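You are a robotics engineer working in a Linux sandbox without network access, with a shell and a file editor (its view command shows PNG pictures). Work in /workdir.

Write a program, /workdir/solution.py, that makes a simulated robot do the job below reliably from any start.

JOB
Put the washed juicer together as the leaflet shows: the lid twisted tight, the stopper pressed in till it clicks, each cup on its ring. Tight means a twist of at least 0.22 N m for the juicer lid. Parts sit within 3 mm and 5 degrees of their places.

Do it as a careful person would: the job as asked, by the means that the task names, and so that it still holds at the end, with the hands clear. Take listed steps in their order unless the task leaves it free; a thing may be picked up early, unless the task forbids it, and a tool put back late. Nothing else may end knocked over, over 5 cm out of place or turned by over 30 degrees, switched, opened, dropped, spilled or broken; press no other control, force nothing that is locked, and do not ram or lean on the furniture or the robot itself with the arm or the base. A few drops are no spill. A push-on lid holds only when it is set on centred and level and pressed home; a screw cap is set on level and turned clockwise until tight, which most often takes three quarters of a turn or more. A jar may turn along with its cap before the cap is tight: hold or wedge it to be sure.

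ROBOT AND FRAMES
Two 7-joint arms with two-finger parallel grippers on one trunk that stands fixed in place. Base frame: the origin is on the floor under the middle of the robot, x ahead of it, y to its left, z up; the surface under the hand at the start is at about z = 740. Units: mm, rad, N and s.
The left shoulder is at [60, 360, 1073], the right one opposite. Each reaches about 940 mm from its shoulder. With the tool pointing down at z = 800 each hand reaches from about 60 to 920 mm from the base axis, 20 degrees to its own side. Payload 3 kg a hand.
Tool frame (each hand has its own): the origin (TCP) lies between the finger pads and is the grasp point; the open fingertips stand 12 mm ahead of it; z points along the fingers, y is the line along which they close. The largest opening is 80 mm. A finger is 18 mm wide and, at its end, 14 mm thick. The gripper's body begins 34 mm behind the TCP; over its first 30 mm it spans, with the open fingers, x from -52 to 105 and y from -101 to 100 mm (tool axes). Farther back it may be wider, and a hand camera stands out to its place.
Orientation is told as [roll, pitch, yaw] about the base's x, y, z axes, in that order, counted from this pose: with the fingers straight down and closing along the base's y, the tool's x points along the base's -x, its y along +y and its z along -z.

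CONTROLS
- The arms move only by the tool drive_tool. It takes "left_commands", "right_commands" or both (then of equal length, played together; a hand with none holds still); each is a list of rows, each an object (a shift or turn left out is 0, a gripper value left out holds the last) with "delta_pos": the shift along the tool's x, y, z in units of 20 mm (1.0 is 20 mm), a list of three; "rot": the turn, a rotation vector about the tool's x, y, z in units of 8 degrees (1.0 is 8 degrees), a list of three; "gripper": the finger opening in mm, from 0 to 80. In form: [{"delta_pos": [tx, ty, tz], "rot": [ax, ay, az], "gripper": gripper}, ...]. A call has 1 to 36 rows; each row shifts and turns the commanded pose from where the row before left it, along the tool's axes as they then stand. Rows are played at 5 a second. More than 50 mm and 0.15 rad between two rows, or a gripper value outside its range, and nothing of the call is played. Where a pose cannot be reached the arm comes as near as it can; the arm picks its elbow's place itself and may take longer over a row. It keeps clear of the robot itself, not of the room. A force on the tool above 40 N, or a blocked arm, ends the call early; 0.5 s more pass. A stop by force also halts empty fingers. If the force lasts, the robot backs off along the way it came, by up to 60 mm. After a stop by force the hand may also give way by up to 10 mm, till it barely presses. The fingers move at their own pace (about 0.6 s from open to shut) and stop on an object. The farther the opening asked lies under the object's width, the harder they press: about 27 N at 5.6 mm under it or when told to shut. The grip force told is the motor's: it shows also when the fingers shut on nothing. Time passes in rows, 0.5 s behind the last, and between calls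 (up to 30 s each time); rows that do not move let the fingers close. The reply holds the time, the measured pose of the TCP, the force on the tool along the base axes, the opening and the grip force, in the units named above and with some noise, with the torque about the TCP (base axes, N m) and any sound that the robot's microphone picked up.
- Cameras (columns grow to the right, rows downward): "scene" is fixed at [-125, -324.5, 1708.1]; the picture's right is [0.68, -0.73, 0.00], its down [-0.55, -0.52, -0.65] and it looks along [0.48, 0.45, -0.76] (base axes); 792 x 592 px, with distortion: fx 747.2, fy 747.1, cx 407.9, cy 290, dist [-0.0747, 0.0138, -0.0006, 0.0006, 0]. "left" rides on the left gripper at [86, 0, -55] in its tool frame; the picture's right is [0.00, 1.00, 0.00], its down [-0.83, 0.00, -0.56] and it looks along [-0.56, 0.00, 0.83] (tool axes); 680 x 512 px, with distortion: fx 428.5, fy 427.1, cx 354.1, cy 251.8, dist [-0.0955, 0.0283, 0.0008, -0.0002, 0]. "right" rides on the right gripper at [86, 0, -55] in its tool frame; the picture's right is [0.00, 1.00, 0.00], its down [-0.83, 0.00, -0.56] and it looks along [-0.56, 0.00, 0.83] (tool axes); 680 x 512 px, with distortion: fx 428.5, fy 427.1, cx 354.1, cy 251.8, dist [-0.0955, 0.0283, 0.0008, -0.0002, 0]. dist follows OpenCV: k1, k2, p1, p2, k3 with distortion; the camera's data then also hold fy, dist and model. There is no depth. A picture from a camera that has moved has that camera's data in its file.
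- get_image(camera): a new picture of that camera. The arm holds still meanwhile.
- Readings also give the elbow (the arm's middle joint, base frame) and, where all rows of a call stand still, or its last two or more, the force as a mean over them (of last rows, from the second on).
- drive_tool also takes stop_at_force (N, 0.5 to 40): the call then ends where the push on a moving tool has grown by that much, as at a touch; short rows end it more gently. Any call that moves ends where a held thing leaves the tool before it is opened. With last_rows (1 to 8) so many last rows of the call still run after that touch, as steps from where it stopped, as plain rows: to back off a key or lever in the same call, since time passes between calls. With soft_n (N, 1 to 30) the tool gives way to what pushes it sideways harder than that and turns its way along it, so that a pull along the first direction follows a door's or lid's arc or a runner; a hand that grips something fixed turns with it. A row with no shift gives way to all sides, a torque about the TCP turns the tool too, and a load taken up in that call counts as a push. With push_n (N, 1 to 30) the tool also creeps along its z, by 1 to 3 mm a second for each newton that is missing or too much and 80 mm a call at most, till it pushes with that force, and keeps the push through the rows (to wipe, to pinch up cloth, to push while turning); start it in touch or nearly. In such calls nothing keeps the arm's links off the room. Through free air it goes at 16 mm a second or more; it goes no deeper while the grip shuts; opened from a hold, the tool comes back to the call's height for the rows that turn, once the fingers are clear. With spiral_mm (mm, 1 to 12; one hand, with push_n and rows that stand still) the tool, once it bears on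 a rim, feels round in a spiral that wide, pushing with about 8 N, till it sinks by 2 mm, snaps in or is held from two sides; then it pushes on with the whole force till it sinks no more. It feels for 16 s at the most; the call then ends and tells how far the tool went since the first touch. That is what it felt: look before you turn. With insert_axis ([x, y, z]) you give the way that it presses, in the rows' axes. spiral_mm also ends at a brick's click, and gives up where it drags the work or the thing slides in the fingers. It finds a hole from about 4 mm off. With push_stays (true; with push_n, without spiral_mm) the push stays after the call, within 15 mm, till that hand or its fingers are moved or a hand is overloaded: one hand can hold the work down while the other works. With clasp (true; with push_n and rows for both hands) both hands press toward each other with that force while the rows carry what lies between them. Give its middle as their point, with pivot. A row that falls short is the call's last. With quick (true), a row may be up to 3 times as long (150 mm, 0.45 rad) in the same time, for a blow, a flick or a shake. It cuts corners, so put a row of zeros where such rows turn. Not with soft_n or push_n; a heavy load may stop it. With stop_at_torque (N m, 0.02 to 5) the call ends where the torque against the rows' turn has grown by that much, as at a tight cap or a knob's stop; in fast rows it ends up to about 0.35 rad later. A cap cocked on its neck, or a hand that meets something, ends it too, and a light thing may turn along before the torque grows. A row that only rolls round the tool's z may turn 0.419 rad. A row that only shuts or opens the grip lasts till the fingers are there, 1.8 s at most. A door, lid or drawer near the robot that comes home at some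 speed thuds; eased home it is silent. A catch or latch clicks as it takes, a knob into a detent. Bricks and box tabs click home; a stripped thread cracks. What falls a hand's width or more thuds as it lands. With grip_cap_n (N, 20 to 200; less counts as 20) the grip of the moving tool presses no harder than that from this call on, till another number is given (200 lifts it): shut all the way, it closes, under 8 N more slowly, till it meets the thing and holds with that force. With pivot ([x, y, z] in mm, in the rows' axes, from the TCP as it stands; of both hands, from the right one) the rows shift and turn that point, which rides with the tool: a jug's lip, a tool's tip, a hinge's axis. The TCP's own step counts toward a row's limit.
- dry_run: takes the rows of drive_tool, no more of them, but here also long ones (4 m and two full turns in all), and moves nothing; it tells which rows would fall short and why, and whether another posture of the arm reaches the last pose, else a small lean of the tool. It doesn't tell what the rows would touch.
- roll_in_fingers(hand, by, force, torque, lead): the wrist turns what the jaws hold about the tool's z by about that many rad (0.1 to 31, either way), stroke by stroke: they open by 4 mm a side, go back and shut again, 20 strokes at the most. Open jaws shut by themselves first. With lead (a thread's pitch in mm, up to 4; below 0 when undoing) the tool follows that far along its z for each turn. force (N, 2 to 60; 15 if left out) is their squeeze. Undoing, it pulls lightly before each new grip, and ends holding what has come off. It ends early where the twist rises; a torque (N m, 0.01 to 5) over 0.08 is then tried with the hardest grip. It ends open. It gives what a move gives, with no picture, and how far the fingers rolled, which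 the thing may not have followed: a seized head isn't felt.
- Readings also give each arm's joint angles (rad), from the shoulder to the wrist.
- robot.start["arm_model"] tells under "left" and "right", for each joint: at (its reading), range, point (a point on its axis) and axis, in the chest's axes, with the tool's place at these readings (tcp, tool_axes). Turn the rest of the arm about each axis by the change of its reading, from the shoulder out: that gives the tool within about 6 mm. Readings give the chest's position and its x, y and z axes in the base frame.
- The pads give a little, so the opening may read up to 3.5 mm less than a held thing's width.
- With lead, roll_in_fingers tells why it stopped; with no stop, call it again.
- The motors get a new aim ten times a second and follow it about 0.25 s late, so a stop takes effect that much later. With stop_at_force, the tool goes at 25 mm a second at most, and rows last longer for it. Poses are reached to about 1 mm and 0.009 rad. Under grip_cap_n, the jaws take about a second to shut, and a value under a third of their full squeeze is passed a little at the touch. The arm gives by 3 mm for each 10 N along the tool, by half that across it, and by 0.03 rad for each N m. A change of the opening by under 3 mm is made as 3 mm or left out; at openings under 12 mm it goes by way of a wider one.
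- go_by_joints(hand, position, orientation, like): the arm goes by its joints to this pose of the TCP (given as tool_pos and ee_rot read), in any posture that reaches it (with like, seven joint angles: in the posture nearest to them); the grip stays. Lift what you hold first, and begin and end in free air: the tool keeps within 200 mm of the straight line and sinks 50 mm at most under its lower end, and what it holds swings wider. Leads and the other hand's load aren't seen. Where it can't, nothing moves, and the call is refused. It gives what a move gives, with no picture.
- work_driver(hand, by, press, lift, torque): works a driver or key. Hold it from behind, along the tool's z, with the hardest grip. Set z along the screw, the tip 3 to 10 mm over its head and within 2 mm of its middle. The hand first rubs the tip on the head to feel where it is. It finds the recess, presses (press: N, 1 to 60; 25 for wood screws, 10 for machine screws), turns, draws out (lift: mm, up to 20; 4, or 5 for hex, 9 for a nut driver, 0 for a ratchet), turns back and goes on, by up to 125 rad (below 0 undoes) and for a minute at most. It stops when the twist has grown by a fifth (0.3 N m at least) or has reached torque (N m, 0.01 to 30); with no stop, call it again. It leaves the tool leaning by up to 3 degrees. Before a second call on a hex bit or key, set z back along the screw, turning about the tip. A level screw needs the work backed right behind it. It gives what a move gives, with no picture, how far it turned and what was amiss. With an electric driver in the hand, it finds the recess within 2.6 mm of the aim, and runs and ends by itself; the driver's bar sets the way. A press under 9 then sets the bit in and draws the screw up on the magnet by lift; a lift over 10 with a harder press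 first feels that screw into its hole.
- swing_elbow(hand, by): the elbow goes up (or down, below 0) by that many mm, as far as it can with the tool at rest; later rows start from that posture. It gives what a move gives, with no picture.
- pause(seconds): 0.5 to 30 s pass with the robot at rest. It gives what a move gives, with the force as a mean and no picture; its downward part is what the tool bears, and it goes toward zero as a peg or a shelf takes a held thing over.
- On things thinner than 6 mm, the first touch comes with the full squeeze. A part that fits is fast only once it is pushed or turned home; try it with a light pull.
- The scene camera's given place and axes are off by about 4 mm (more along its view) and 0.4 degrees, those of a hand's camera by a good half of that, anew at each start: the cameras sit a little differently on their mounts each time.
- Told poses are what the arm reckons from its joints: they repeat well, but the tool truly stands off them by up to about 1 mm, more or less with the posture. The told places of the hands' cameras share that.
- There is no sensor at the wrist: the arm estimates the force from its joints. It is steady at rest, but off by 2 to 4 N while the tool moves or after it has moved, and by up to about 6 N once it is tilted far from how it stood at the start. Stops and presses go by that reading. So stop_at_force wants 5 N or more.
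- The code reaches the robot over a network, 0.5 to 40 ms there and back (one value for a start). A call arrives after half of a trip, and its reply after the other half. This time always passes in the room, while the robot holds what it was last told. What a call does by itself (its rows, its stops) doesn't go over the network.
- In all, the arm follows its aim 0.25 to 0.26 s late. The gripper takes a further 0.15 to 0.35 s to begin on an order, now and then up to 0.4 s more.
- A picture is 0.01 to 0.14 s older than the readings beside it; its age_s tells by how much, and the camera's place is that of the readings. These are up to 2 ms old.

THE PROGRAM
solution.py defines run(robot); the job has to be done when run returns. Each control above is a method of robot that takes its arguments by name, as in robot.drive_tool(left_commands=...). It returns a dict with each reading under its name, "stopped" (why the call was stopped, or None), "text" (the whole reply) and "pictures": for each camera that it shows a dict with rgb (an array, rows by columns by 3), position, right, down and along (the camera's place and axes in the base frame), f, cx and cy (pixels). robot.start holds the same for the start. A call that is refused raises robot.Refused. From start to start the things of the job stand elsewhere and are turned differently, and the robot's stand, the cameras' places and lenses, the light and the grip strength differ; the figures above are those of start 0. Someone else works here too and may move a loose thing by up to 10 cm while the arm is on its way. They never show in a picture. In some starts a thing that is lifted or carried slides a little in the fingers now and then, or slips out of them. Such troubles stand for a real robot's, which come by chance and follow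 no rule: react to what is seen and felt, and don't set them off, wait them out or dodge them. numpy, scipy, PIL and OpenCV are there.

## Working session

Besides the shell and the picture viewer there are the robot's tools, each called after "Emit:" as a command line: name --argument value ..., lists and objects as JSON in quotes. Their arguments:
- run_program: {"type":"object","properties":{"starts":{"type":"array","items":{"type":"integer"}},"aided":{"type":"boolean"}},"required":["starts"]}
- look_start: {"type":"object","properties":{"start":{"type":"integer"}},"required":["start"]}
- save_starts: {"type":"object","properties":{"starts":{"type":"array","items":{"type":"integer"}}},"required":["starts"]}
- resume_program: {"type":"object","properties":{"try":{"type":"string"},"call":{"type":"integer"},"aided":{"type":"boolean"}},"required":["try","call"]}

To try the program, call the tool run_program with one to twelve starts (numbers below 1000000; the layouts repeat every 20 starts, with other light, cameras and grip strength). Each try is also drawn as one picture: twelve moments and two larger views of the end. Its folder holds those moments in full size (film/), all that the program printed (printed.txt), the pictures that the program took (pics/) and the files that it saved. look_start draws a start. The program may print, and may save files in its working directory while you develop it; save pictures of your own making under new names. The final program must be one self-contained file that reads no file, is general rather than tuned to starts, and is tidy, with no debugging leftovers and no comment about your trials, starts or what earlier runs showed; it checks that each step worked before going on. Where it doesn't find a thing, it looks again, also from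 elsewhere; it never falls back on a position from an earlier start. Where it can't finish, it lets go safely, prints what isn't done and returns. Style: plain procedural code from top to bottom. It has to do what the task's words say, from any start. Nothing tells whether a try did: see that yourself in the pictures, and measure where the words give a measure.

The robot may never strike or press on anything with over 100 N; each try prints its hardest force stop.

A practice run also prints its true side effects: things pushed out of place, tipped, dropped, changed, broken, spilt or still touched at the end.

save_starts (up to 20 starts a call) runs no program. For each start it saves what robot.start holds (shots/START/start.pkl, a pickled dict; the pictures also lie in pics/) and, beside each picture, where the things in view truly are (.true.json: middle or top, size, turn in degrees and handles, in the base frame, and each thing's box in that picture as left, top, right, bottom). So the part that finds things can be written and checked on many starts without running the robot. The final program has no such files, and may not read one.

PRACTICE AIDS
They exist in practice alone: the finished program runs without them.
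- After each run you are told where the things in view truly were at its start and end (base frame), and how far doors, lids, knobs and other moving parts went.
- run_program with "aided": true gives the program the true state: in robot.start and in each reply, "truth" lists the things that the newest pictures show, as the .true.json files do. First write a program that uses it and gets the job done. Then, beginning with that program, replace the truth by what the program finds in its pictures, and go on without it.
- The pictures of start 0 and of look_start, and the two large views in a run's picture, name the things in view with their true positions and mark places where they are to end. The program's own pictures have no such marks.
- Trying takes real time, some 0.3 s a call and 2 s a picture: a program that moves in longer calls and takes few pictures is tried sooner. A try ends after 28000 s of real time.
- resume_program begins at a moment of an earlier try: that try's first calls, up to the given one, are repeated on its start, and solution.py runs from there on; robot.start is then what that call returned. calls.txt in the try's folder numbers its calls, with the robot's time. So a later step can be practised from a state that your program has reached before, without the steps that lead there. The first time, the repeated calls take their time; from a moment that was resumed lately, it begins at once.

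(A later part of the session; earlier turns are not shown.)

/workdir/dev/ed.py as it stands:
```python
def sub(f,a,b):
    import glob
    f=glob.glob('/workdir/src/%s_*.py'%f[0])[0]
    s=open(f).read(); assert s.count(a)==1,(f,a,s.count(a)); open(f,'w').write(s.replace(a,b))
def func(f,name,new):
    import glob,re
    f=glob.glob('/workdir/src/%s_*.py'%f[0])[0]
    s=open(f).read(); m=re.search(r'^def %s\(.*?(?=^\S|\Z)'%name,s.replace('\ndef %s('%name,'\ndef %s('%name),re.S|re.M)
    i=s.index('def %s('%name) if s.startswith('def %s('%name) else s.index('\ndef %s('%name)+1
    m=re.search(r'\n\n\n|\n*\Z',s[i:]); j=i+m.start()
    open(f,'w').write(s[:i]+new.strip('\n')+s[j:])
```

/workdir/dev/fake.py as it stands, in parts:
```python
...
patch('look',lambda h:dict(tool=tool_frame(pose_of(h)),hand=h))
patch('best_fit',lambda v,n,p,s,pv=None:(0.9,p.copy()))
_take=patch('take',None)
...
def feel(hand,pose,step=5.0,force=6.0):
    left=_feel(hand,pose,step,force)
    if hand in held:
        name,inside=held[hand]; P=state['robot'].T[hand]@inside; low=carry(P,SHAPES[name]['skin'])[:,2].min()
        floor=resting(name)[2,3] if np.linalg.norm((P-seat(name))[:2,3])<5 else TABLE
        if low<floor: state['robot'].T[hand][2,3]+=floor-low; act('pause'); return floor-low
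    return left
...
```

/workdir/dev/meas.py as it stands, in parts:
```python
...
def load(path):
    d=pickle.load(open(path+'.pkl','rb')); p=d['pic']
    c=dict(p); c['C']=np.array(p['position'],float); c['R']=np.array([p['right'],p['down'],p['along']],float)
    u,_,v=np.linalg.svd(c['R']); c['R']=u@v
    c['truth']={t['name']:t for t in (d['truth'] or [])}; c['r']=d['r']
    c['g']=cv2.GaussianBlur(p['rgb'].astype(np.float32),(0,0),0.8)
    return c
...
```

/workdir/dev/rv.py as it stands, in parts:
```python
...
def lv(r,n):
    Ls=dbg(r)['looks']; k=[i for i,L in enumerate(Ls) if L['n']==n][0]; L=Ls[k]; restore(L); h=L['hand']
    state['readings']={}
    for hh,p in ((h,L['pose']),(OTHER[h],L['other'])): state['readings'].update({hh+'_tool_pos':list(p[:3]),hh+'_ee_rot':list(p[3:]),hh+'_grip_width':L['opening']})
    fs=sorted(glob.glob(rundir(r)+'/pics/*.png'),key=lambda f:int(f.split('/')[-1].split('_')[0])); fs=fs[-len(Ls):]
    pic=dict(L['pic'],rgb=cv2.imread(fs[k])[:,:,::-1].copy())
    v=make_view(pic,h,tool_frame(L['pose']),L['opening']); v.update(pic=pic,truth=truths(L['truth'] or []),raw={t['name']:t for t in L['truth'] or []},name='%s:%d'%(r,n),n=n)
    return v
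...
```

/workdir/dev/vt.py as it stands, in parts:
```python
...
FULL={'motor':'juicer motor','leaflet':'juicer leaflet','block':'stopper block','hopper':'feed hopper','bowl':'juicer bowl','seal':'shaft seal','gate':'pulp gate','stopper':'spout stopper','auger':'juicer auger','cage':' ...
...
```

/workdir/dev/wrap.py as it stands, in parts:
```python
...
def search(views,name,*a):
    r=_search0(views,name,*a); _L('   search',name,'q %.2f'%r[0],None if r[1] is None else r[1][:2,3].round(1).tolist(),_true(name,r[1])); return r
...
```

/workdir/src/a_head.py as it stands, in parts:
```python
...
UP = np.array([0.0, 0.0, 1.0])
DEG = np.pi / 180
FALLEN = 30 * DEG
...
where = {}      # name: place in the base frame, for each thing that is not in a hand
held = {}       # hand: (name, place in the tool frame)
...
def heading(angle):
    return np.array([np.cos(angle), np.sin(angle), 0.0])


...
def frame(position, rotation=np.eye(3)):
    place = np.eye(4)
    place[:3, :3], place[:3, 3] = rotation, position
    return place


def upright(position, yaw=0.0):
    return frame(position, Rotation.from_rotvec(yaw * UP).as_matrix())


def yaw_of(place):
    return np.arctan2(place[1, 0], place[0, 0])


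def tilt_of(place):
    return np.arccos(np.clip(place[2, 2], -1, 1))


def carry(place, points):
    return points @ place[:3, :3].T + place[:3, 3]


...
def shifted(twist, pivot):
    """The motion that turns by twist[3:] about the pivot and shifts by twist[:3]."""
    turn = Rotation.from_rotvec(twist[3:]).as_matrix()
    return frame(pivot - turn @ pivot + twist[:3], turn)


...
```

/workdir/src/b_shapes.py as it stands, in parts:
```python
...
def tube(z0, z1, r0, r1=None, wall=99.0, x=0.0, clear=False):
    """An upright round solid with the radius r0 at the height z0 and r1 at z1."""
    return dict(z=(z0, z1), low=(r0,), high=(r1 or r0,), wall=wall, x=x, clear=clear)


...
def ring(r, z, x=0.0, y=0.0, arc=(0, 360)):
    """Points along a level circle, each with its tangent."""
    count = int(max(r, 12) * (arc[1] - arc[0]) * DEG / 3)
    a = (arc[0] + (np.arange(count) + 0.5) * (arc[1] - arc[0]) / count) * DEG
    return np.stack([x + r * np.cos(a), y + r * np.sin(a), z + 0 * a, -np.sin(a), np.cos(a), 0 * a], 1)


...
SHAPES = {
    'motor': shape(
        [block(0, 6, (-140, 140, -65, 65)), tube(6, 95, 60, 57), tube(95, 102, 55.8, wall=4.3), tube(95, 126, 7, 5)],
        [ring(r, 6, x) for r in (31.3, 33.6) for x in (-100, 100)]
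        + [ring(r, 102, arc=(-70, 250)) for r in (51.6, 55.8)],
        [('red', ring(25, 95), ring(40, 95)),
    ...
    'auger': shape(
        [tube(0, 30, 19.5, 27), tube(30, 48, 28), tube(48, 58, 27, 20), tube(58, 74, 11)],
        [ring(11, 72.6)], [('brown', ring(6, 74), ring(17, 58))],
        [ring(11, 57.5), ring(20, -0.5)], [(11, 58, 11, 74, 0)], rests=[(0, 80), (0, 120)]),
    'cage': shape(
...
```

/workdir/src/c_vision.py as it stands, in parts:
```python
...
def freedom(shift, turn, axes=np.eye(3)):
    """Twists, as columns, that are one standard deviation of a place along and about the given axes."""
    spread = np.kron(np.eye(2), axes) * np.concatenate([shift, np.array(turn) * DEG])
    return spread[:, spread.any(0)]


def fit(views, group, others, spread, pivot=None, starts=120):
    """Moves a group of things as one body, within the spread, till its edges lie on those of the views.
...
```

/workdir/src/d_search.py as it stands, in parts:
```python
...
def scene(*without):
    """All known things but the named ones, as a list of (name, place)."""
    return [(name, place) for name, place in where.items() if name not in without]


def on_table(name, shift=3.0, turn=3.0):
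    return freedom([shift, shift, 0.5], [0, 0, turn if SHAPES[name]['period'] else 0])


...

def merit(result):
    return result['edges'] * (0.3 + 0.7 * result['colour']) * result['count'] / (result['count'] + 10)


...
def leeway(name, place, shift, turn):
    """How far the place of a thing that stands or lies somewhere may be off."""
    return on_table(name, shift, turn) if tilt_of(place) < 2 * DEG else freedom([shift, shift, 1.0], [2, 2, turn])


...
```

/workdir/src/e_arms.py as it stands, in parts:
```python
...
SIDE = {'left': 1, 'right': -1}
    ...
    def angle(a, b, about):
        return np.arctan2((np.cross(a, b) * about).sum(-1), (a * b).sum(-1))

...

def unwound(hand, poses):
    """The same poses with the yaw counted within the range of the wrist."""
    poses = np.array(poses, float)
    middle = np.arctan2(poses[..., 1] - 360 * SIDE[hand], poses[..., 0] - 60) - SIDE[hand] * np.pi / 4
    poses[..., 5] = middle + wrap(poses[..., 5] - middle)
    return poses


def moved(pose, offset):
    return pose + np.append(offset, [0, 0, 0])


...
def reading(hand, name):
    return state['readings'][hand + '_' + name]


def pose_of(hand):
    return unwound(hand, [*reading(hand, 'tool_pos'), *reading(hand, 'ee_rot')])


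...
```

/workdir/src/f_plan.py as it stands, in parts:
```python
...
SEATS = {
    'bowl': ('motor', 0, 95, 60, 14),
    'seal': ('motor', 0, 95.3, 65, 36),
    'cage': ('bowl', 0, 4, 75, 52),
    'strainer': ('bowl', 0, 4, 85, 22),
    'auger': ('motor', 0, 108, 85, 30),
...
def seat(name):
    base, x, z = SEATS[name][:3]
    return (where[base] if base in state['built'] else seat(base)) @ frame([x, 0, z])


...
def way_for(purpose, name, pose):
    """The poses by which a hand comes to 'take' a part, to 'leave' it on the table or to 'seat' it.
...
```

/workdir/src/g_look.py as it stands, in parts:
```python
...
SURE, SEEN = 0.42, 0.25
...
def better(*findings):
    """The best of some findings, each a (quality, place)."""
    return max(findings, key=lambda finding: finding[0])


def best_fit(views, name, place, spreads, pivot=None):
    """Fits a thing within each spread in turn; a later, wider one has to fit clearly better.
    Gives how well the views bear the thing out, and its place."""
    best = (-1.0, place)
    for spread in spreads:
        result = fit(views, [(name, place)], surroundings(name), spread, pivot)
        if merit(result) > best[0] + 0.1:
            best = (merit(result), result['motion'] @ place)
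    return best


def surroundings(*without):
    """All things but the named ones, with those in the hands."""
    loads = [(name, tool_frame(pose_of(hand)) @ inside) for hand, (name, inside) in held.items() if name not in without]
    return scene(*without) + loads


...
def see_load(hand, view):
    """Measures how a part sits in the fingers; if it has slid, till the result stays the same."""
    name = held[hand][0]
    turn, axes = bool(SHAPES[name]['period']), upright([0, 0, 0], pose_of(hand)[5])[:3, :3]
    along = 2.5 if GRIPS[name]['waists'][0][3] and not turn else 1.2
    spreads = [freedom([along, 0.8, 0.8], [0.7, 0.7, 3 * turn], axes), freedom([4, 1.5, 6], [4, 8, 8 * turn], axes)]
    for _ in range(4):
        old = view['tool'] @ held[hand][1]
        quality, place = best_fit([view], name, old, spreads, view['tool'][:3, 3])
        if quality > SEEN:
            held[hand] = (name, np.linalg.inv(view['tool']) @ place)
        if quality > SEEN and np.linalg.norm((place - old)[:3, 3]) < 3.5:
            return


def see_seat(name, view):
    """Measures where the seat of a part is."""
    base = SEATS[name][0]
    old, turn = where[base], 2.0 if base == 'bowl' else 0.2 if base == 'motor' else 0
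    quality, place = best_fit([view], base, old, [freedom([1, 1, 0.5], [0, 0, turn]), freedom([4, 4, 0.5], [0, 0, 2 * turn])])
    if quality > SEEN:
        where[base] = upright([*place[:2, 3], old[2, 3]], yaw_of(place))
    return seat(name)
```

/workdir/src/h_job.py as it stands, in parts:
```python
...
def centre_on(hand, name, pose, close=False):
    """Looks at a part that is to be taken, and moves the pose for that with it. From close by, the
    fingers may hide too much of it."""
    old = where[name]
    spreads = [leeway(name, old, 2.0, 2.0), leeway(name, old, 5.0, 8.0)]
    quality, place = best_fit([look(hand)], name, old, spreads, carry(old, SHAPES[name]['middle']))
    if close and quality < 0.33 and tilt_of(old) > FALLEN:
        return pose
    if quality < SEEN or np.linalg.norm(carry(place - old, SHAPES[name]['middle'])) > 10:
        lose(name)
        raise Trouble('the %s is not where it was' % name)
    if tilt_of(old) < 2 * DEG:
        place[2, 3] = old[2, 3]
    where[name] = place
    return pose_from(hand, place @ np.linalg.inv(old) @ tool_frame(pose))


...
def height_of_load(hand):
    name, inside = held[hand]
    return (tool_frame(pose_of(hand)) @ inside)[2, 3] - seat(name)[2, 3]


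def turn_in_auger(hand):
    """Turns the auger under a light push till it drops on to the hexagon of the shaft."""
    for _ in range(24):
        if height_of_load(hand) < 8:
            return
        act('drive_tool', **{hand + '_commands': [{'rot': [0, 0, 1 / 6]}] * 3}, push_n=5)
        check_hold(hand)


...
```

```bash
cd /workdir/dev && export OMP_NUM_THREADS=1 OPENBLAS_NUM_THREADS=1 && cat > t49.py <<'EOF'
"""present against absent: edges and colour shares in the looks before a take"""
from rv import *
import re,copy,pickle
R=np.random.default_rng(1); out=[]
for f in sorted(glob.glob('/workdir/runs/03[345]*/log.txt')):
    r=f.split('/')[-2]; ctx=''
    for l in open(f):
        w=l.split()
        if len(w)>2 and w[2] in('line_up','reach_for','check_seated','set_aside','find','let_go'): ctx=w[2]
        m=re.search(r'fit ([a-z ]+) q (\S+) .*ERR \[(.*?)\]',l)
        if m and ctx=='reach_for':
            name=m[1]; v=lv(r,int(w[0])); old=where[name]; there=np.linalg.norm(eval(m[3]))<5
            for k in range(2):
                P=old if k==0 else frame(R.uniform(22,60)*heading(R.uniform(0,6.3)))@old
                if k and any(np.linalg.norm((P-p)[:2,3])<40 for n,p in scene(name)): continue
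                for sp in (leeway(name,P,2,2),leeway(name,P,5,8)):
                    x=fit([v],[(name,P)],surroundings(name),sp,carry(P,SHAPES[name]['middle']))
                    out.append((name,there and k==0,x['edges'],x['colour'],x['count'],np.linalg.norm(carry(x['motion']@P-P,SHAPES[name]['middle'])),r+':'+w[0]))
pickle.dump(out,open('t49.pkl','wb'))
EOF
time python t49.py; cat > t49b.py <<'EOF'
import pickle,numpy as np
o=pickle.load(open('t49.pkl','rb'))
for wt in (0.7,0.5,0.35):
    print('weight',wt)
    for name in sorted({r[0] for r in o}):
        q=lambda r:r[2]*(1-wt+wt*r[3])*r[4]/(r[4]+10)
        p=sorted(q(r) for r in o if r[0]==name and r[1]); a=sorted((q(r) for r in o if r[0]==name and not r[1] and r[5]<10),reverse=True)
        print('  %-10s present low'%name,np.round(p[:6:2],2),'absent high',np.round(a[:6],2),len(p),len(a))
EOF
python t49b.py
```

```text
weight 0.7
  auger      present low [0.27 0.36 0.36] absent high [0.23 0.23 0.2  0.2  0.18 0.16] 88 78
  bowl       present low [0.37 0.39 0.39] absent high [0.2  0.18 0.15 0.15 0.15 0.15] 94 86
  cage       present low [0.32 0.41 0.41] absent high [0.14 0.13 0.13 0.13 0.12 0.11] 80 58
  gate       present low [0.49 0.6  0.64] absent high [0.33 0.33 0.22 0.18 0.18 0.16] 128 101
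  hopper     present low [0.76 0.78 0.8 ] absent high [0.18 0.17 0.17 0.15 0.15 0.14] 82 72
  juice cup  present low [0.49 0.57 0.58] absent high [0.21 0.17 0.17 0.17 0.15 0.15] 92 78
  lid        present low [0.52 0.53 0.55] absent high [0.63 0.63 0.24 0.17 0.16 0.16] 168 117
  pulp cup   present low [0.4  0.56 0.6 ] absent high [0.17 0.15 0.14 0.14 0.11 0.11] 76 64
  pusher     present low [0.44 0.48 0.58] absent high [0.23 0.23 0.22 0.21 0.21 0.2 ] 102 90
  seal       present low [0.21 0.23 0.23] absent high [0.22 0.16 0.15 0.15 0.14 0.14] 122 112
  stopper    present low [0.5  0.51 0.52] absent high [0.23 0.21 0.15 0.14 0.11 0.1 ] 100 90
  strainer   present low [0.24 0.24 0.26] absent high [0.3  0.3  0.29 0.2  0.2  0.18] 96 76
weight 0.5
  auger      present low [0.39 0.4  0.44] absent high [0.25 0.24 0.24 0.21 0.21 0.2 ] 88 78
  bowl       present low [0.45 0.46 0.47] absent high [0.22 0.19 0.16 0.16 0.16 0.16] 94 86
  cage       present low [0.42 0.48 0.48] absent high [0.15 0.14 0.14 0.14 0.13 0.13] 80 58
  gate       present low [0.53 0.61 0.65] absent high [0.38 0.38 0.28 0.28 0.26 0.18] 128 101
  hopper     present low [0.77 0.78 0.8 ] absent high [0.18 0.18 0.18 0.15 0.15 0.14] 82 72
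  juice cup  present low [0.53 0.58 0.59] absent high [0.22 0.17 0.17 0.17 0.16 0.16] 92 78
  lid        present low [0.52 0.53 0.55] absent high [0.63 0.63 0.24 0.17 0.16 0.16] 168 117
  pulp cup   present low [0.52 0.64 0.67] absent high [0.17 0.17 0.17 0.16 0.15 0.12] 76 64
  pusher     present low [0.46 0.54 0.59] absent high [0.25 0.24 0.24 0.22 0.22 0.21] 102 90
  seal       present low [0.35 0.37 0.37] absent high [0.22 0.17 0.17 0.16 0.15 0.15] 122 112
  stopper    present low [0.53 0.55 0.55] absent high [0.23 0.21 0.17 0.16 0.16 0.16] 100 90
  strainer   present low [0.39 0.4  0.41] absent high [0.31 0.3  0.29 0.2  0.2  0.18] 96 76
weight 0.35
  auger      present low [0.41 0.49 0.5 ] absent high [0.28 0.26 0.26 0.22 0.21 0.21] 88 78
  bowl       present low [0.51 0.52 0.53] absent high [0.23 0.2  0.18 0.18 0.18 0.16] 94 86
  cage       present low [0.49 0.53 0.53] absent high [0.16 0.15 0.14 0.14 0.14 0.14] 80 58
  gate       present low [0.57 0.61 0.65] absent high [0.42 0.42 0.36 0.35 0.3  0.23] 128 101
  hopper     present low [0.78 0.78 0.8 ] absent high [0.18 0.18 0.18 0.16 0.15 0.15] 82 72
  juice cup  present low [0.56 0.58 0.59] absent high [0.22 0.17 0.17 0.17 0.16 0.16] 92 78
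  lid        present low [0.53 0.53 0.55] absent high [0.63 0.63 0.24 0.17 0.17 0.16] 168 117
  pulp cup   present low [0.61 0.69 0.71] absent high [0.22 0.18 0.17 0.17 0.15 0.13] 76 64
  pusher     present low [0.47 0.58 0.59] absent high [0.25 0.25 0.24 0.23 0.23 0.21] 102 90
  seal       present low [0.45 0.48 0.48] absent high [0.22 0.2  0.18 0.18 0.16 0.16] 122 112
  stopper    present low [0.53 0.58 0.59] absent high [0.23 0.22 0.2  0.2  0.2  0.19] 100 90
  strainer   present low [0.51 0.51 0.53] absent high [0.31 0.3  0.3  0.2  0.2  0.2 ] 96 76
real	2m22.962s
user	2m24.493s
sys	0m2.176s
```

```bash
cd /workdir/dev && export OMP_NUM_THREADS=1 OPENBLAS_NUM_THREADS=1 && cat > _e.py <<'EOF'
from ed import *
sub('b','''        [tube(0, 30, 19.5, 27), tube(30, 48, 28), tube(48, 58, 27, 20), tube(58, 74, 11)],
        [ring(11, 72.6)], [('brown', ring(6, 74), ring(17, 58))],
        [ring(11, 57.5), ring(20, -0.5)], [(11, 58, 11, 74, 0)], rests''','''        [tube(0, 30, 19.5, 27), tube(30, 48, 28), tube(48, 58, 27, 20), tube(58, 72, 11), tube(72, 74, 10, 8)],
        [ring(10.7, 72.9)], [('brown', ring(6, 74), ring(17, 58))],
        [ring(11, 57.5), ring(20, -0.5)], [(11, 58, 11, 72, 0)], rests''')
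sub('d','''def merit(result):
    return result['edges'] * (0.3 + 0.7 * result['colour']) * result['count'] / (result['count'] + 10)
''','''def merit(result, by_colour=0.7):
    """How well the views bear a fit out, from 0 to 1."""
    return result['edges'] * (1 - by_colour + by_colour * result['colour']) * result['count'] / (result['count'] + 10)
''')
func('g','best_fit','''def best_fit(views, name, place, spreads, pivot=None):
    """Fits a thing within each spread in turn; a later, wider one has to fit clearly better. Gives how well
    the views bear the thing out, and its place. Colour counts less than in a search, as it fades in shadow."""
    best = (-1.0, place)
    for spread in spreads:
        result = fit(views, [(name, place)], surroundings(name), spread, pivot)
        if merit(result, 0.45) > best[0] + 0.12:
            best = (merit(result, 0.45), result['motion'] @ place)
    return best
''')
func('g','see_seat','''def see_seat(name, view):
    """Measures where the seat of a part is. The bowl and the lid can only be near the axis of the motor."""
    base = SEATS[name][0]
    old = upright([*where['motor'][:2, 3], where[base][2, 3]], yaw_of(where[base]))
    spreads = [freedom([1.2, 1.2, 0.5], [0, 0, {'motor': 0.2, 'bowl': 2.5, 'lid': 0}[base]])]
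    quality, place = best_fit([view], base, old, spreads + [on_table(base, 4, 1)] * (base == 'motor'))
    if quality > SEEN:
        where[base] = upright([*place[:2, 3], old[2, 3]], yaw_of(place))
    return seat(name)
''')
sub('h','''    if close and quality < 0.33 and tilt_of(old) > FALLEN:
        return pose
    if quality < SEEN or''','''    if close and quality < 0.36 and tilt_of(old) > FALLEN:
        return pose
    if quality < 0.3 or''')
sub('e','''def unwound(hand, poses):
    """The same poses with the yaw counted within the range of the wrist."""
    poses = np.array(poses, float)
    middle = np.arctan2(poses[..., 1] - 360 * SIDE[hand], poses[..., 0] - 60) - SIDE[hand] * np.pi / 4
''','''def unwound(hand, poses, last_joint=-np.pi / 4):
    """The same poses with the yaw counted so that the last joint is within half a turn of an angle."""
    poses = np.array(poses, float)
    middle = np.arctan2(poses[..., 1] - 360 * SIDE[hand], poses[..., 0] - 60) + SIDE[hand] * last_joint
''')
sub('e','''*reading(hand, 'ee_rot')])''','''*reading(hand, 'ee_rot')], reading(hand, 'joint angles')[6])''')
sub('h','''    for _ in range(24):
        if height_of_load(hand) < 8:''','''    for _ in range(18):
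        if height_of_load(hand) < 8:''')
sub('h','''            turn_in_auger(hand)
            pose = np.append(pose[:3], pose_of(hand)[3:])
            feel(hand, moved(pose, -3 * UP), step=2.5)
        if height_of_load(hand) < (6.5 if name == 'lid' or 'cup' in name else 3):
            return way_for('seat', name, pose)
''','''            turn_in_auger(hand)
            feel(hand, np.append(pose[:3] - 3 * UP, pose_of(hand)[3:]), step=2.5)
        if height_of_load(hand) < (6.5 if name == 'lid' or 'cup' in name else 3):
            return way_for('seat', name, pose)
''')
EOF
python _e.py && sed -i "s/hh+'_grip_width':L\['opening'\]})/hh+'_grip_width':L['opening'],hh+'_joint angles':[0]*6+[-0.785]})/" rv.py && grep -n "joint" fake.py fake2.py | head; cat > t50.py <<'EOF'
"""see_load on logged views, with made-up slides"""
from rv import *
import re,copy,collections
R=np.random.default_rng(1); out=collections.defaultdict(list)
for f in sorted(glob.glob('/workdir/runs/03[45]*/log.txt')):
    r=f.split('/')[-2]; t=open(f).read(); seen=set()
    for m in re.finditer(r'line_up \w+ ([a-z ]+)\n *(\d+)',t):
        name=m[1]
        if name in seen or (len(sys.argv)>1 and name not in sys.argv[1:]): continue
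        seen.add(name); v=lv(r,int(m[2])); h=v['hand']; base=held[h][1].copy()
        if FULL[name] not in v['raw']: continue
        def err():
            P=v['tool']@held[h][1]; t=v['raw'][FULL[name]]
            return np.append(carry(P,np.array([-2.7,-3.3,0] if name=='bowl' else [0,0,0.])+(74 if name=='auger' else SHAPES[name]['height'])/2*UP)-t['centre'],tilt_of(P)/DEG-t['tilt'])
        for kind in ('none','none','slide','slide+tilt'):
            tw=np.zeros(6)
            if kind!='none': tw[2]=R.uniform(3,9)
            if kind=='slide+tilt': tw[3:]=R.uniform(-8,8)*DEG*v['tool'][:3,1]
            held[h]=(name,np.linalg.inv(v['tool'])@shifted(tw,v['tool'][:3,3])@v['tool']@base); see_load(h,v); e=err()
            out[name,kind].append((np.linalg.norm(e[:3]),abs(e[3]),v['name']))
for k in sorted(out):
    print('%-10s %-10s'%k,len(out[k]),'med %.1f'%np.median([o[0] for o in out[k]]),'bad',[(round(float(a),1),round(float(b)),n[9:]) for a,b,n in out[k] if a>2.6 or b>3])
EOF
time python t50.py
```

```text
fake.py:14:            p=pose_from(h,s.T[h]); r.update({h+'_tool_pos':list(p[:3]),h+'_ee_rot':list(p[3:]),h+'_grip_width':s.w[h],h+'_finger_force':20,h+'_elbow':posture(h,p)[2],h+'_joint angles':[0,0,0.58*posture(h,p)[0][0]+0.1,0,0,0,0],h+'_ft_force':[0,0,0],h+'_wrist_torque':[0,0,1.0 if getattr(s,'turned',0)>184*DEG else 0]})
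auger      none       30 med 0.7 bad []
auger      slide      15 med 1.1 bad []
auger      slide+tilt 15 med 1.1 bad [(5.5, 5, '123:238'), (1.0, 4, '136:228'), (2.7, 1, '142:229')]
bowl       none       32 med 0.9 bad []
bowl       slide      16 med 1.1 bad [(4.6, 1, '134:79'), (2.6, 0, '135:81'), (8.0, 3, '136:79')]
bowl       slide+tilt 16 med 0.9 bad [(4.1, 0, '122:97'), (3.6, 3, '128:82'), (4.6, 5, '134:79'), (4.7, 2, '135:81')]
cage       none       30 med 0.7 bad []
cage       slide      15 med 0.8 bad []
cage       slide+tilt 15 med 0.8 bad [(6.3, 3, '131:162')]
gate       none       28 med 0.9 bad []
gate       slide      14 med 1.0 bad [(2.9, 0, '142:361')]
gate       slide+tilt 14 med 1.0 bad [(2.7, 1, '123:336')]
hopper     none       28 med 0.6 bad []
hopper     slide      14 med 0.6 bad []
hopper     slide+tilt 14 med 0.6 bad []
juice cup  none       28 med 1.0 bad []
juice cup  slide      14 med 1.0 bad []
juice cup  slide+tilt 14 med 1.0 bad []
lid        none       28 med 0.5 bad []
lid        slide      14 med 0.7 bad [(5.9, 1, '121:260'), (7.9, 0, '133:324'), (6.9, 1, '137:292'), (8.1, 0, '140:289')]
lid        slide+tilt 14 med 0.5 bad [(2.5, 5, '123:271'), (8.7, 3, '140:289')]
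pulp cup   none       28 med 0.8 bad []
pulp cup   slide      14 med 1.6 bad [(2.8, 3, '142:588')]
pulp cup   slide+tilt 14 med 1.8 bad [(2.3, 3, '124:724'), (1.5, 3, '129:505'), (2.3, 5, '136:552'), (5.0, 9, '137:662'), (1.9, 4, '138:516'), (3.1, 4, '142:588')]
pusher     none       28 med 1.0 bad []
pusher     slide      14 med 4.3 bad [(4.4, 1, '121:501'), (2.7, 0, '123:492'), (6.2, 0, '128:503'), (3.9, 0, '131:579'), (5.0, 0, '133:544'), (8.5, 1, '135:503'), (4.6, 1, '136:519'), (6.2, 0, '137:627'), (4.8, 1, '138:483'), (4.1, 0, '140:531')]
pusher     slide+tilt 14 med 0.9 bad [(5.2, 1, '138:483'), (5.2, 0, '140:531')]
seal       none       30 med 1.6 bad [(1.8, 3, '137:110')]
seal       slide      15 med 2.4 bad [(2.9, 0, '124:106'), (2.6, 1, '131:115'), (3.8, 1, '137:110'), (3.1, 1, '138:117'), (3.1, 1, '140:133'), (3.1, 0, '142:134')]
seal       slide+tilt 15 med 2.6 bad [(2.9, 0, '124:106'), (2.8, 1, '131:115'), (2.6, 2, '136:117'), (3.8, 1, '137:110'), (3.1, 1, '138:117'), (3.0, 0, '139:131'), (3.1, 1, '140:133'), (3.2, 0, '142:134')]
stopper    none       28 med 1.4 bad []
stopper    slide      14 med 1.1 bad []
stopper    slide+tilt 14 med 1.2 bad []
strainer   none       30 med 0.9 bad []
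strainer   slide      15 med 1.7 bad [(4.8, 2, '124:174'), (3.7, 1, '137:228'), (5.2, 0, '139:198')]
strainer   slide+tilt 15 med 1.2 bad [(3.3, 2, '124:174'), (3.8, 1, '131:196'), (2.7, 0, '135:202'), (4.8, 1, '136:195'), (5.2, 0, '139:198')]
real	1m21.947s
user	1m22.332s
sys	0m0.771s
```

```bash
cd /workdir && python - <<'EOF'
import glob,re,numpy as np
for f in sorted(glob.glob('runs/0[23]*/log.txt')):
    ctx=None
    for l in open(f):
        w=l.split()
        m=re.search(r'line_up \w+ ([a-z ]+)$',l.rstrip())
        if m: ctx=m[1]; continue
        m=re.search(r'fit ([a-z ]+) q (\S+) moved \[(.*?)\] yaw (\S+) tilt (\S+) ERR \[(.*?)\] yaw (\S+) truetilt (\S+) age (\d+)',l)
        if m and ctx==m[1]:
            ctx=None
            if (np.linalg.norm(eval(m[3]))>2.8 or np.linalg.norm(eval(m[6]))>2.8 or float(m[8])>3) and '035_start134' not in f and m[1]!='gate': print(f[5:-8],l.strip()[:140])
EOF
```

```text
020_start40 68  102.0    fit bowl q 0.50 moved [2.3, -0.4, -1.6] yaw 0.8 tilt 1.3 ERR [2.0, -1.0, -1.4] yaw 1.3 truetilt 1 age 0
020_start40 72  106.5    fit bowl q 0.48 moved [-0.6, 0.4, -0.9] yaw -1.9 tilt 1.4 ERR [1.3, -0.6, -2.6] yaw -0.3 truetilt 1 age 0
020_start42 139  193.1    fit bowl q 0.55 moved [2.7, 0.4, 0.3] yaw 1.2 tilt 0.8 ERR [3.5, -1.0, 0.2] yaw 1.0 truetilt 1 age 0
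020_start42 143  197.7    fit bowl q 0.50 moved [-0.2, 0.0, 0.2] yaw 0.2 tilt 0.1 ERR [3.6, -1.1, 0.4] yaw 1.2 truetilt 1 age 0
020_start42 176  246.6    fit seal q 0.52 moved [0.3, -0.1, -0.2] yaw -0.0 tilt 0.6 ERR [2.9, 0.6, -1.3] yaw 0.0 truetilt 2 age 0
020_start45 122  176.1    fit seal q 0.36 moved [1.0, 0.2, 1.1] yaw 0.0 tilt 0.6 ERR [2.3, 0.5, -0.8] yaw 0.0 truetilt 4 age 0
028_start66 103  165.0    fit bowl q 0.44 moved [-3.2, 1.7, -0.1] yaw -2.4 tilt 0.6 ERR [-2.1, 0.4, -0.1] yaw 0.3 truetilt 0 age 0
028_start66 132  205.8    fit seal q 0.50 moved [2.3, 1.9, -5.0] yaw -0.0 tilt 3.0 ERR [2.3, 0.6, -1.3] yaw 0.0 truetilt 2 age 0
028_start66 136  209.5    fit seal q 0.49 moved [0.3, -0.0, -0.2] yaw 0.0 tilt 0.8 ERR [2.7, 0.7, -1.2] yaw 0.0 truetilt 1 age 0
028_start66 197  289.7    fit strainer q 0.59 moved [-4.3, 0.2, 1.3] yaw -0.0 tilt 1.1 ERR [-4.3, -0.7, 0.6] yaw 0.0 truetilt 1 age 0
028_start66 201  294.9    fit strainer q 0.64 moved [0.6, 0.3, -0.4] yaw -0.0 tilt 0.4 ERR [-3.9, -0.2, 0.8] yaw 0.0 truetilt 0 age 0
028_start66 480  642.2    fit stopper q 0.47 moved [0.7, -0.5, -0.0] yaw -0.0 tilt 0.6 ERR [0.8, 3.0, -0.1] yaw 0.0 truetilt 1 age 0
028_start66 484  645.9    fit stopper q 0.67 moved [-0.0, 0.6, 0.2] yaw -0.0 tilt 0.4 ERR [1.1, 4.1, 0.3] yaw 0.0 truetilt 0 age 0
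028_start66 683  923.1    fit juice cup q 0.76 moved [-0.9, 0.0, 3.1] yaw 0.0 tilt 1.1 ERR [-1.7, -2.4, 2.3] yaw 0.0 truetilt 0 age 0
028_start66 688  929.6    fit juice cup q 0.52 moved [0.0, 0.3, 0.4] yaw -0.0 tilt 0.3 ERR [-2.1, -2.2, 2.6] yaw 0.0 truetilt 2 age 0
028_start66 694  934.2    fit juice cup q 0.44 moved [-0.0, -0.1, 0.1] yaw 0.0 tilt 0.2 ERR [-2.5, -2.7, 2.6] yaw 0.0 truetilt 1 age 0
028_start66 700  938.8    fit juice cup q 0.47 moved [-0.0, 0.1, 0.0] yaw 0.0 tilt 0.1 ERR [-2.1, -2.1, 3.4] yaw 0.0 truetilt 1 age 0
028_start66 706  943.4    fit juice cup q 0.37 moved [-0.0, -0.1, 0.0] yaw -0.0 tilt 0.1 ERR [-2.7, -2.0, 3.3] yaw 0.0 truetilt 1 age 0
028_start66 712  948.0    fit juice cup q 0.42 moved [0.0, 0.1, -0.0] yaw 0.0 tilt 0.3 ERR [-2.4, -1.9, 3.4] yaw 0.0 truetilt 1 age 0
028_start66 718  952.5    fit juice cup q 0.59 moved [-0.0, -0.0, 0.0] yaw -0.0 tilt 0.2 ERR [-2.3, -2.0, 3.3] yaw 0.0 truetilt 1 age 0
028_start66 724  957.2    fit juice cup q 0.42 moved [-0.0, -0.0, 0.0] yaw -0.0 tilt 0.1 ERR [-2.9, -2.0, 3.0] yaw 0.0 truetilt 0 age 0
028_start66 758 1001.7    fit juice cup q 0.80 moved [-1.0, 1.1, 2.5] yaw -0.0 tilt 1.4 ERR [-2.3, -2.4, 2.1] yaw 0.0 truetilt 0 age 0
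028_start66 763 1008.0    fit juice cup q 0.47 moved [0.1, 0.3, 0.5] yaw 0.0 tilt 0.1 ERR [-2.0, -1.6, 2.9] yaw 0.0 truetilt 1 age 0
028_start66 769 1012.7    fit juice cup q 0.48 moved [0.0, 0.1, 0.2] yaw 0.0 tilt 0.2 ERR [-2.3, -2.3, 3.2] yaw 0.0 truetilt 1 age 0
028_start66 773 1015.9    fit juice cup q 0.49 moved [-0.0, -0.0, 0.0] yaw 0.0 tilt 0.2 ERR [-2.3, -2.2, 3.2] yaw 0.0 truetilt 1 age 0
028_start66 779 1020.7    fit juice cup q 0.30 moved [0.0, 0.1, 0.0] yaw -0.0 tilt 0.1 ERR [-2.7, -2.1, 3.3] yaw 0.0 truetilt 0 age 0
028_start66 785 1025.4    fit juice cup q 0.44 moved [0.0, -0.0, -0.0] yaw 0.0 tilt 0.4 ERR [-2.5, -1.9, 3.0] yaw 0.0 truetilt 0 age 0
028_start66 791 1030.1    fit juice cup q 0.57 moved [0.0, -0.0, 0.0] yaw -0.0 tilt 0.1 ERR [-1.8, -2.8, 3.3] yaw 0.0 truetilt 0 age 0
028_start66 797 1034.7    fit juice cup q 0.40 moved [-0.0, -0.1, 0.0] yaw -0.0 tilt 0.1 ERR [-2.6, -2.5, 3.1] yaw 0.0 truetilt 0 age 0
028_start66 831 1079.6    fit juice cup q 0.77 moved [-1.0, 1.1, 2.7] yaw -0.0 tilt 1.7 ERR [-1.9, -2.4, 2.2] yaw 0.0 truetilt 0 age 0
028_start66 836 1085.9    fit juice cup q 0.59 moved [0.1, 0.1, 0.6] yaw -0.0 tilt 0.3 ERR [-2.3, -2.4, 2.4] yaw 0.0 truetilt 1 age 0
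028_start66 842 1090.5    fit juice cup q 0.47 moved [0.0, 0.0, 0.1] yaw 0.0 tilt 0.2 ERR [-2.1, -1.7, 3.4] yaw 0.0 truetilt 1 age 0
028_start66 848 1095.1    fit juice cup q 0.51 moved [0.0, 0.0, 0.0] yaw 0.0 tilt 0.3 ERR [-2.2, -1.7, 3.3] yaw 0.0 truetilt 1 age 0
028_start66 854 1099.6    fit juice cup q 0.43 moved [0.0, 0.0, 0.0] yaw -0.0 tilt 0.2 ERR [-1.6, -2.1, 3.5] yaw 0.0 truetilt 1 age 0
028_start66 860 1104.2    fit juice cup q 0.54 moved [0.0, -0.0, 0.0] yaw -0.0 tilt 0.4 ERR [-2.1, -2.3, 3.5] yaw 0.0 truetilt 1 age 0
028_start66 866 1108.9    fit juice cup q 0.54 moved [-0.0, -0.0, 0.0] yaw 0.0 tilt 0.1 ERR [-1.9, -2.3, 3.0] yaw 0.0 truetilt 1 age 0
028_start66 872 1113.6    fit juice cup q 0.41 moved [-0.0, 0.0, 0.0] yaw 0.0 tilt 0.1 ERR [-2.2, -2.6, 3.1] yaw 0.0 truetilt 0 age 0
028_start66 906 1157.6    fit juice cup q 0.76 moved [-0.9, 1.6, 2.6] yaw -0.0 tilt 1.5 ERR [-1.9, -2.2, 2.5] yaw 0.0 truetilt 1 age 0
028_start66 911 1164.1    fit juice cup q 0.38 moved [0.0, 0.2, 0.6] yaw 0.0 tilt 0.4 ERR [-1.6, -1.6, 3.2] yaw 0.0 truetilt 1 age 0
028_start66 917 1168.8    fit juice cup q 0.51 moved [0.0, 0.1, 0.1] yaw 0.0 tilt 0.2 ERR [-2.1, -2.1, 3.3] yaw 0.0 truetilt 1 age 0
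028_start66 923 1173.2    fit juice cup q 0.44 moved [0.0, 0.0, 0.0] yaw -0.0 tilt 0.1 ERR [-1.9, -1.7, 3.3] yaw 0.0 truetilt 1 age 0
028_start66 929 1177.7    fit juice cup q 0.33 moved [0.0, -0.0, -0.0] yaw -0.0 tilt 0.2 ERR [-2.1, -2.5, 3.4] yaw 0.0 truetilt 1 age 0
028_start66 935 1182.3    fit juice cup q 0.45 moved [0.0, 0.0, 0.0] yaw -0.0 tilt 0.2 ERR [-1.8, -2.2, 3.1] yaw 0.0 truetilt 0 age 0
028_start66 940 1186.2    fit juice cup q 0.50 moved [-0.0, -0.0, 0.0] yaw -0.0 tilt 0.1 ERR [-2.4, -2.1, 3.2] yaw 0.0 truetilt 0 age 0
028_start66 946 1191.0    fit juice cup q 0.39 moved [-0.1, 0.0, 0.1] yaw -0.0 tilt 0.1 ERR [-2.7, -2.7, 3.1] yaw 0.0 truetilt 0 age 0
028_start66 980 1235.2    fit juice cup q 0.76 moved [-2.0, 0.6, 2.8] yaw -0.0 tilt 1.7 ERR [-2.0, -2.5, 2.7] yaw 0.0 truetilt 1 age 0
028_start66 985 1241.7    fit juice cup q 0.41 moved [0.0, 0.2, 0.4] yaw 0.0 tilt 0.2 ERR [-2.7, -1.5, 3.0] yaw 0.0 truetilt 1 age 0
028_start66 991 1246.2    fit juice cup q 0.48 moved [0.0, 0.1, 0.1] yaw 0.0 tilt 0.2 ERR [-2.8, -2.4, 2.4] yaw 0.0 truetilt 1 age 0
028_start66 997 1250.7    fit juice cup q 0.51 moved [0.0, 0.1, 0.0] yaw 0.0 tilt 0.2 ERR [-2.3, -1.8, 3.2] yaw 0.0 truetilt 1 age 0
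028_start66 1003 1255.3    fit juice cup q 0.37 moved [-0.0, -0.0, 0.0] yaw -0.0 tilt 0.1 ERR [-2.6, -2.4, 3.5] yaw 0.0 truetilt 1 age 0
028_start66 1009 1260.1    fit juice cup q 0.57 moved [0.0, -0.0, 0.0] yaw -0.0 tilt 0.4 ERR [-2.1, -2.0, 3.2] yaw 0.0 truetilt 1 age 0
028_start66 1015 1264.5    fit juice cup q 0.56 moved [-0.2, 0.3, 0.0] yaw -0.0 tilt 0.5 ERR [-2.3, -1.9, 3.4] yaw 0.0 truetilt 0 age 0
028_start66 1021 1269.0    fit juice cup q 0.52 moved [0.4, 0.2, 0.0] yaw 0.0 tilt 0.2 ERR [-1.8, -1.7, 3.4] yaw 0.0 truetilt 1 age 0
028_start66 1055 1313.2    fit juice cup q 0.78 moved [-1.2, 1.7, 2.6] yaw -0.0 tilt 1.4 ERR [-2.2, -2.6, 2.2] yaw 0.0 truetilt 1 age 0
028_start66 1060 1319.7    fit juice cup q 0.35 moved [0.1, 0.3, 0.5] yaw 0.0 tilt 0.1 ERR [-1.9, -1.7, 2.5] yaw 0.0 truetilt 1 age 0
028_start66 1064 1322.7    fit juice cup q 0.36 moved [0.0, 0.0, 0.1] yaw 0.0 tilt 0.1 ERR [-2.6, -1.5, 2.6] yaw 0.0 truetilt 1 age 0
028_start66 1070 1327.1    fit juice cup q 0.34 moved [0.0, -0.0, 0.0] yaw 0.0 tilt 0.0 ERR [-2.2, -1.8, 3.4] yaw 0.0 truetilt 1 age 0
028_start66 1076 1331.6    fit juice cup q 0.26 moved [0.0, -0.0, 0.0] yaw 0.0 tilt 0.2 ERR [-2.5, -2.2, 3.3] yaw 0.0 truetilt 1 age 0
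028_start66 1082 1336.2    fit juice cup q 0.38 moved [0.0, 0.0, 0.0] yaw -0.0 tilt 0.4 ERR [-2.0, -2.0, 3.4] yaw 0.0 truetilt 1 age 0
028_start66 1088 1340.8    fit juice cup q 0.47 moved [0.0, -0.0, 0.0] yaw 0.0 tilt 0.1 ERR [-2.3, -2.6, 3.2] yaw 0.0 truetilt 1 age 0
028_start66 1094 1345.6    fit juice cup q 0.33 moved [-0.0, -0.1, 0.0] yaw -0.0 tilt 0.2 ERR [-2.7, -2.7, 3.0] yaw 0.0 truetilt 0 age 0
028_start66 1127 1389.7    fit juice cup q 0.76 moved [-1.3, 2.1, 2.6] yaw -0.0 tilt 1.6 ERR [-1.5, -2.1, 2.1] yaw 0.0 truetilt 1 age 0
028_start66 1132 1396.2    fit juice cup q 0.35 moved [0.1, 0.3, 0.6] yaw 0.0 tilt 0.1 ERR [-2.3, -2.3, 2.5] yaw 0.0 truetilt 1 age 0
028_start66 1138 1400.9    fit juice cup q 0.54 moved [0.0, 0.1, 0.1] yaw -0.0 tilt 0.5 ERR [-2.0, -2.2, 2.6] yaw 0.0 truetilt 2 age 0
028_start66 1144 1405.4    fit juice cup q 0.52 moved [-0.0, -0.0, 0.1] yaw -0.0 tilt 0.3 ERR [-2.5, -2.3, 3.1] yaw 0.0 truetilt 1 age 0
028_start66 1150 1409.9    fit juice cup q 0.29 moved [-0.0, -0.0, 0.0] yaw 0.0 tilt 0.1 ERR [-2.2, -2.2, 3.2] yaw 0.0 truetilt 0 age 0
028_start66 1156 1414.6    fit juice cup q 0.43 moved [0.0, -0.0, 0.0] yaw 0.0 tilt 0.1 ERR [-2.2, -2.1, 3.0] yaw 0.0 truetilt 0 age 0
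028_start66 1162 1419.3    fit juice cup q 0.47 moved [0.0, 0.0, -0.0] yaw 0.0 tilt 0.2 ERR [-1.8, -2.3, 3.1] yaw 0.0 truetilt 0 age 0
028_start66 1168 1423.9    fit juice cup q 0.46 moved [-0.0, -0.0, 0.0] yaw 0.0 tilt 0.3 ERR [-2.8, -2.3, 3.3] yaw 0.0 truetilt 1 age 0
028_start70 131  197.8    fit seal q 0.47 moved [0.2, 0.5, -0.0] yaw -0.0 tilt 0.5 ERR [3.0, 0.6, -1.0] yaw 0.0 truetilt 1 age 0
031_start72 271  361.3    fit strainer q 0.71 moved [-1.6, 0.2, -5.3] yaw 0.0 tilt 1.2 ERR [-1.1, -0.1, 1.4] yaw 0.0 truetilt 1 age 0
033_start106 510  624.6    fit hopper q 0.83 moved [-0.5, 1.6, -5.1] yaw -0.0 tilt 1.2 ERR [-0.1, 0.3, 0.9] yaw 0.0 truetilt 1 age 0
033_start107 538  660.0    fit pusher q 0.58 moved [0.6, 1.0, -1.0] yaw -0.0 tilt 0.7 ERR [0.2, 0.3, 2.9] yaw 0.0 truetilt 0 age 0
033_start107 607  750.2    fit juice cup q 0.34 moved [4.2, -7.9, -10.9] yaw 0.0 tilt 7.8 ERR [0.1, 1.3, 10.6] yaw 0.0 truetilt 5 age 0
034_start129 179  226.3    fit strainer q 0.67 moved [-3.0, 1.2, -2.8] yaw -0.0 tilt 1.3 ERR [-1.0, 0.6, 1.0] yaw 0.0 truetilt 1 age 0
035_start135 125  155.5    fit seal q 0.39 moved [-1.3, -0.7, -2.6] yaw -0.0 tilt 0.4 ERR [-1.1, -0.6, 0.9] yaw 0.0 truetilt 1 age 0
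035_start135 206  251.6    fit strainer q 0.49 moved [0.4, 1.4, -6.8] yaw 0.0 tilt 2.7 ERR [-0.8, -0.5, 0.3] yaw 0.0 truetilt 0 age 0
035_start137 110  142.2    fit seal q 0.42 moved [1.0, 0.8, 1.1] yaw -0.0 tilt 1.0 ERR [1.8, 0.1, -0.5] yaw 0.0 truetilt 4 age 0
```

```bash
cd /workdir/dev && export OMP_NUM_THREADS=1 OPENBLAS_NUM_THREADS=1 && cat > _e.py <<'EOF'
from ed import *
func('g','best_fit','''def best_fit(views, name, place, spreads, pivot=None):
    """Fits a thing within each spread in turn; a later, wider one has to fit clearly better. Gives how well
    the views bear the thing out, and its place. Colour counts less than in a search, as it fades in shadow."""
    results = [fit(views, [(name, place)], surroundings(name), spread, pivot) for spread in spreads]
    qualities = np.array([merit(result, 0.45) for result in results])
    k = np.argmax(qualities - np.linspace(0, 0.11, len(spreads)))
    return qualities[k], results[k]['motion'] @ place
''')
sub('g','''    spreads = [freedom([along, 0.8, 0.8], [0.7, 0.7, 3 * turn], axes), freedom([4, 1.5, 6], [4, 8, 8 * turn], axes)]
''','''    spreads = [freedom([along, 0.8, 0.8], [0.7, 0.7, 3 * turn], axes), freedom([along, 0.8, 7], [0.7, 1.2, 3 * turn], axes),
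               freedom([4, 1.5, 7], [4, 8, 8 * turn], axes)]
''')
EOF
python _e.py && sed -i 's/R.uniform(-8,8)\*DEG/R.uniform(-5,5)*DEG/' t50.py && time python t50.py
```

```text
auger      none       30 med 0.7 bad []
auger      slide      15 med 0.9 bad []
auger      slide+tilt 15 med 0.9 bad []
bowl       none       32 med 0.9 bad []
bowl       slide      16 med 0.9 bad []
bowl       slide+tilt 16 med 0.9 bad [(3.9, 3, '134:79')]
cage       none       30 med 0.7 bad []
cage       slide      15 med 0.8 bad []
cage       slide+tilt 15 med 0.8 bad []
gate       none       28 med 0.9 bad []
gate       slide      14 med 0.9 bad [(2.7, 0, '123:336'), (2.8, 0, '142:361')]
gate       slide+tilt 14 med 1.3 bad [(2.7, 1, '123:336'), (3.1, 2, '137:391')]
hopper     none       28 med 0.6 bad []
hopper     slide      14 med 0.6 bad []
hopper     slide+tilt 14 med 0.6 bad []
juice cup  none       28 med 1.0 bad []
juice cup  slide      14 med 1.0 bad []
juice cup  slide+tilt 14 med 1.0 bad []
lid        none       28 med 0.5 bad []
lid        slide      14 med 0.5 bad []
lid        slide+tilt 14 med 0.5 bad []
pulp cup   none       28 med 0.8 bad []
pulp cup   slide      14 med 1.0 bad [(4.8, 8, '137:662')]
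pulp cup   slide+tilt 14 med 1.6 bad [(2.0, 3, '124:724'), (2.4, 3, '128:540'), (3.2, 4, '133:575'), (4.7, 8, '137:662'), (2.3, 4, '138:516')]
pusher     none       28 med 1.0 bad []
pusher     slide      14 med 0.9 bad [(2.7, 0, '123:492'), (6.2, 0, '137:627')]
pusher     slide+tilt 14 med 1.1 bad [(5.2, 0, '140:531')]
seal       none       30 med 1.7 bad []
seal       slide      15 med 2.0 bad [(3.6, 1, '137:110')]
seal       slide+tilt 15 med 2.3 bad [(2.8, 1, '131:115'), (3.0, 0, '133:146'), (3.0, 1, '135:125'), (3.9, 1, '137:110'), (3.1, 1, '138:117'), (3.6, 0, '139:131'), (2.8, 1, '140:133')]
stopper    none       28 med 1.4 bad []
stopper    slide      14 med 1.1 bad []
stopper    slide+tilt 14 med 1.2 bad []
strainer   none       30 med 0.9 bad []
strainer   slide      15 med 1.1 bad []
strainer   slide+tilt 15 med 1.1 bad [(4.1, 2, '124:174'), (4.8, 1, '136:195'), (5.2, 0, '139:198')]
real	2m37.301s
user	2m36.194s
sys	0m0.927s
```

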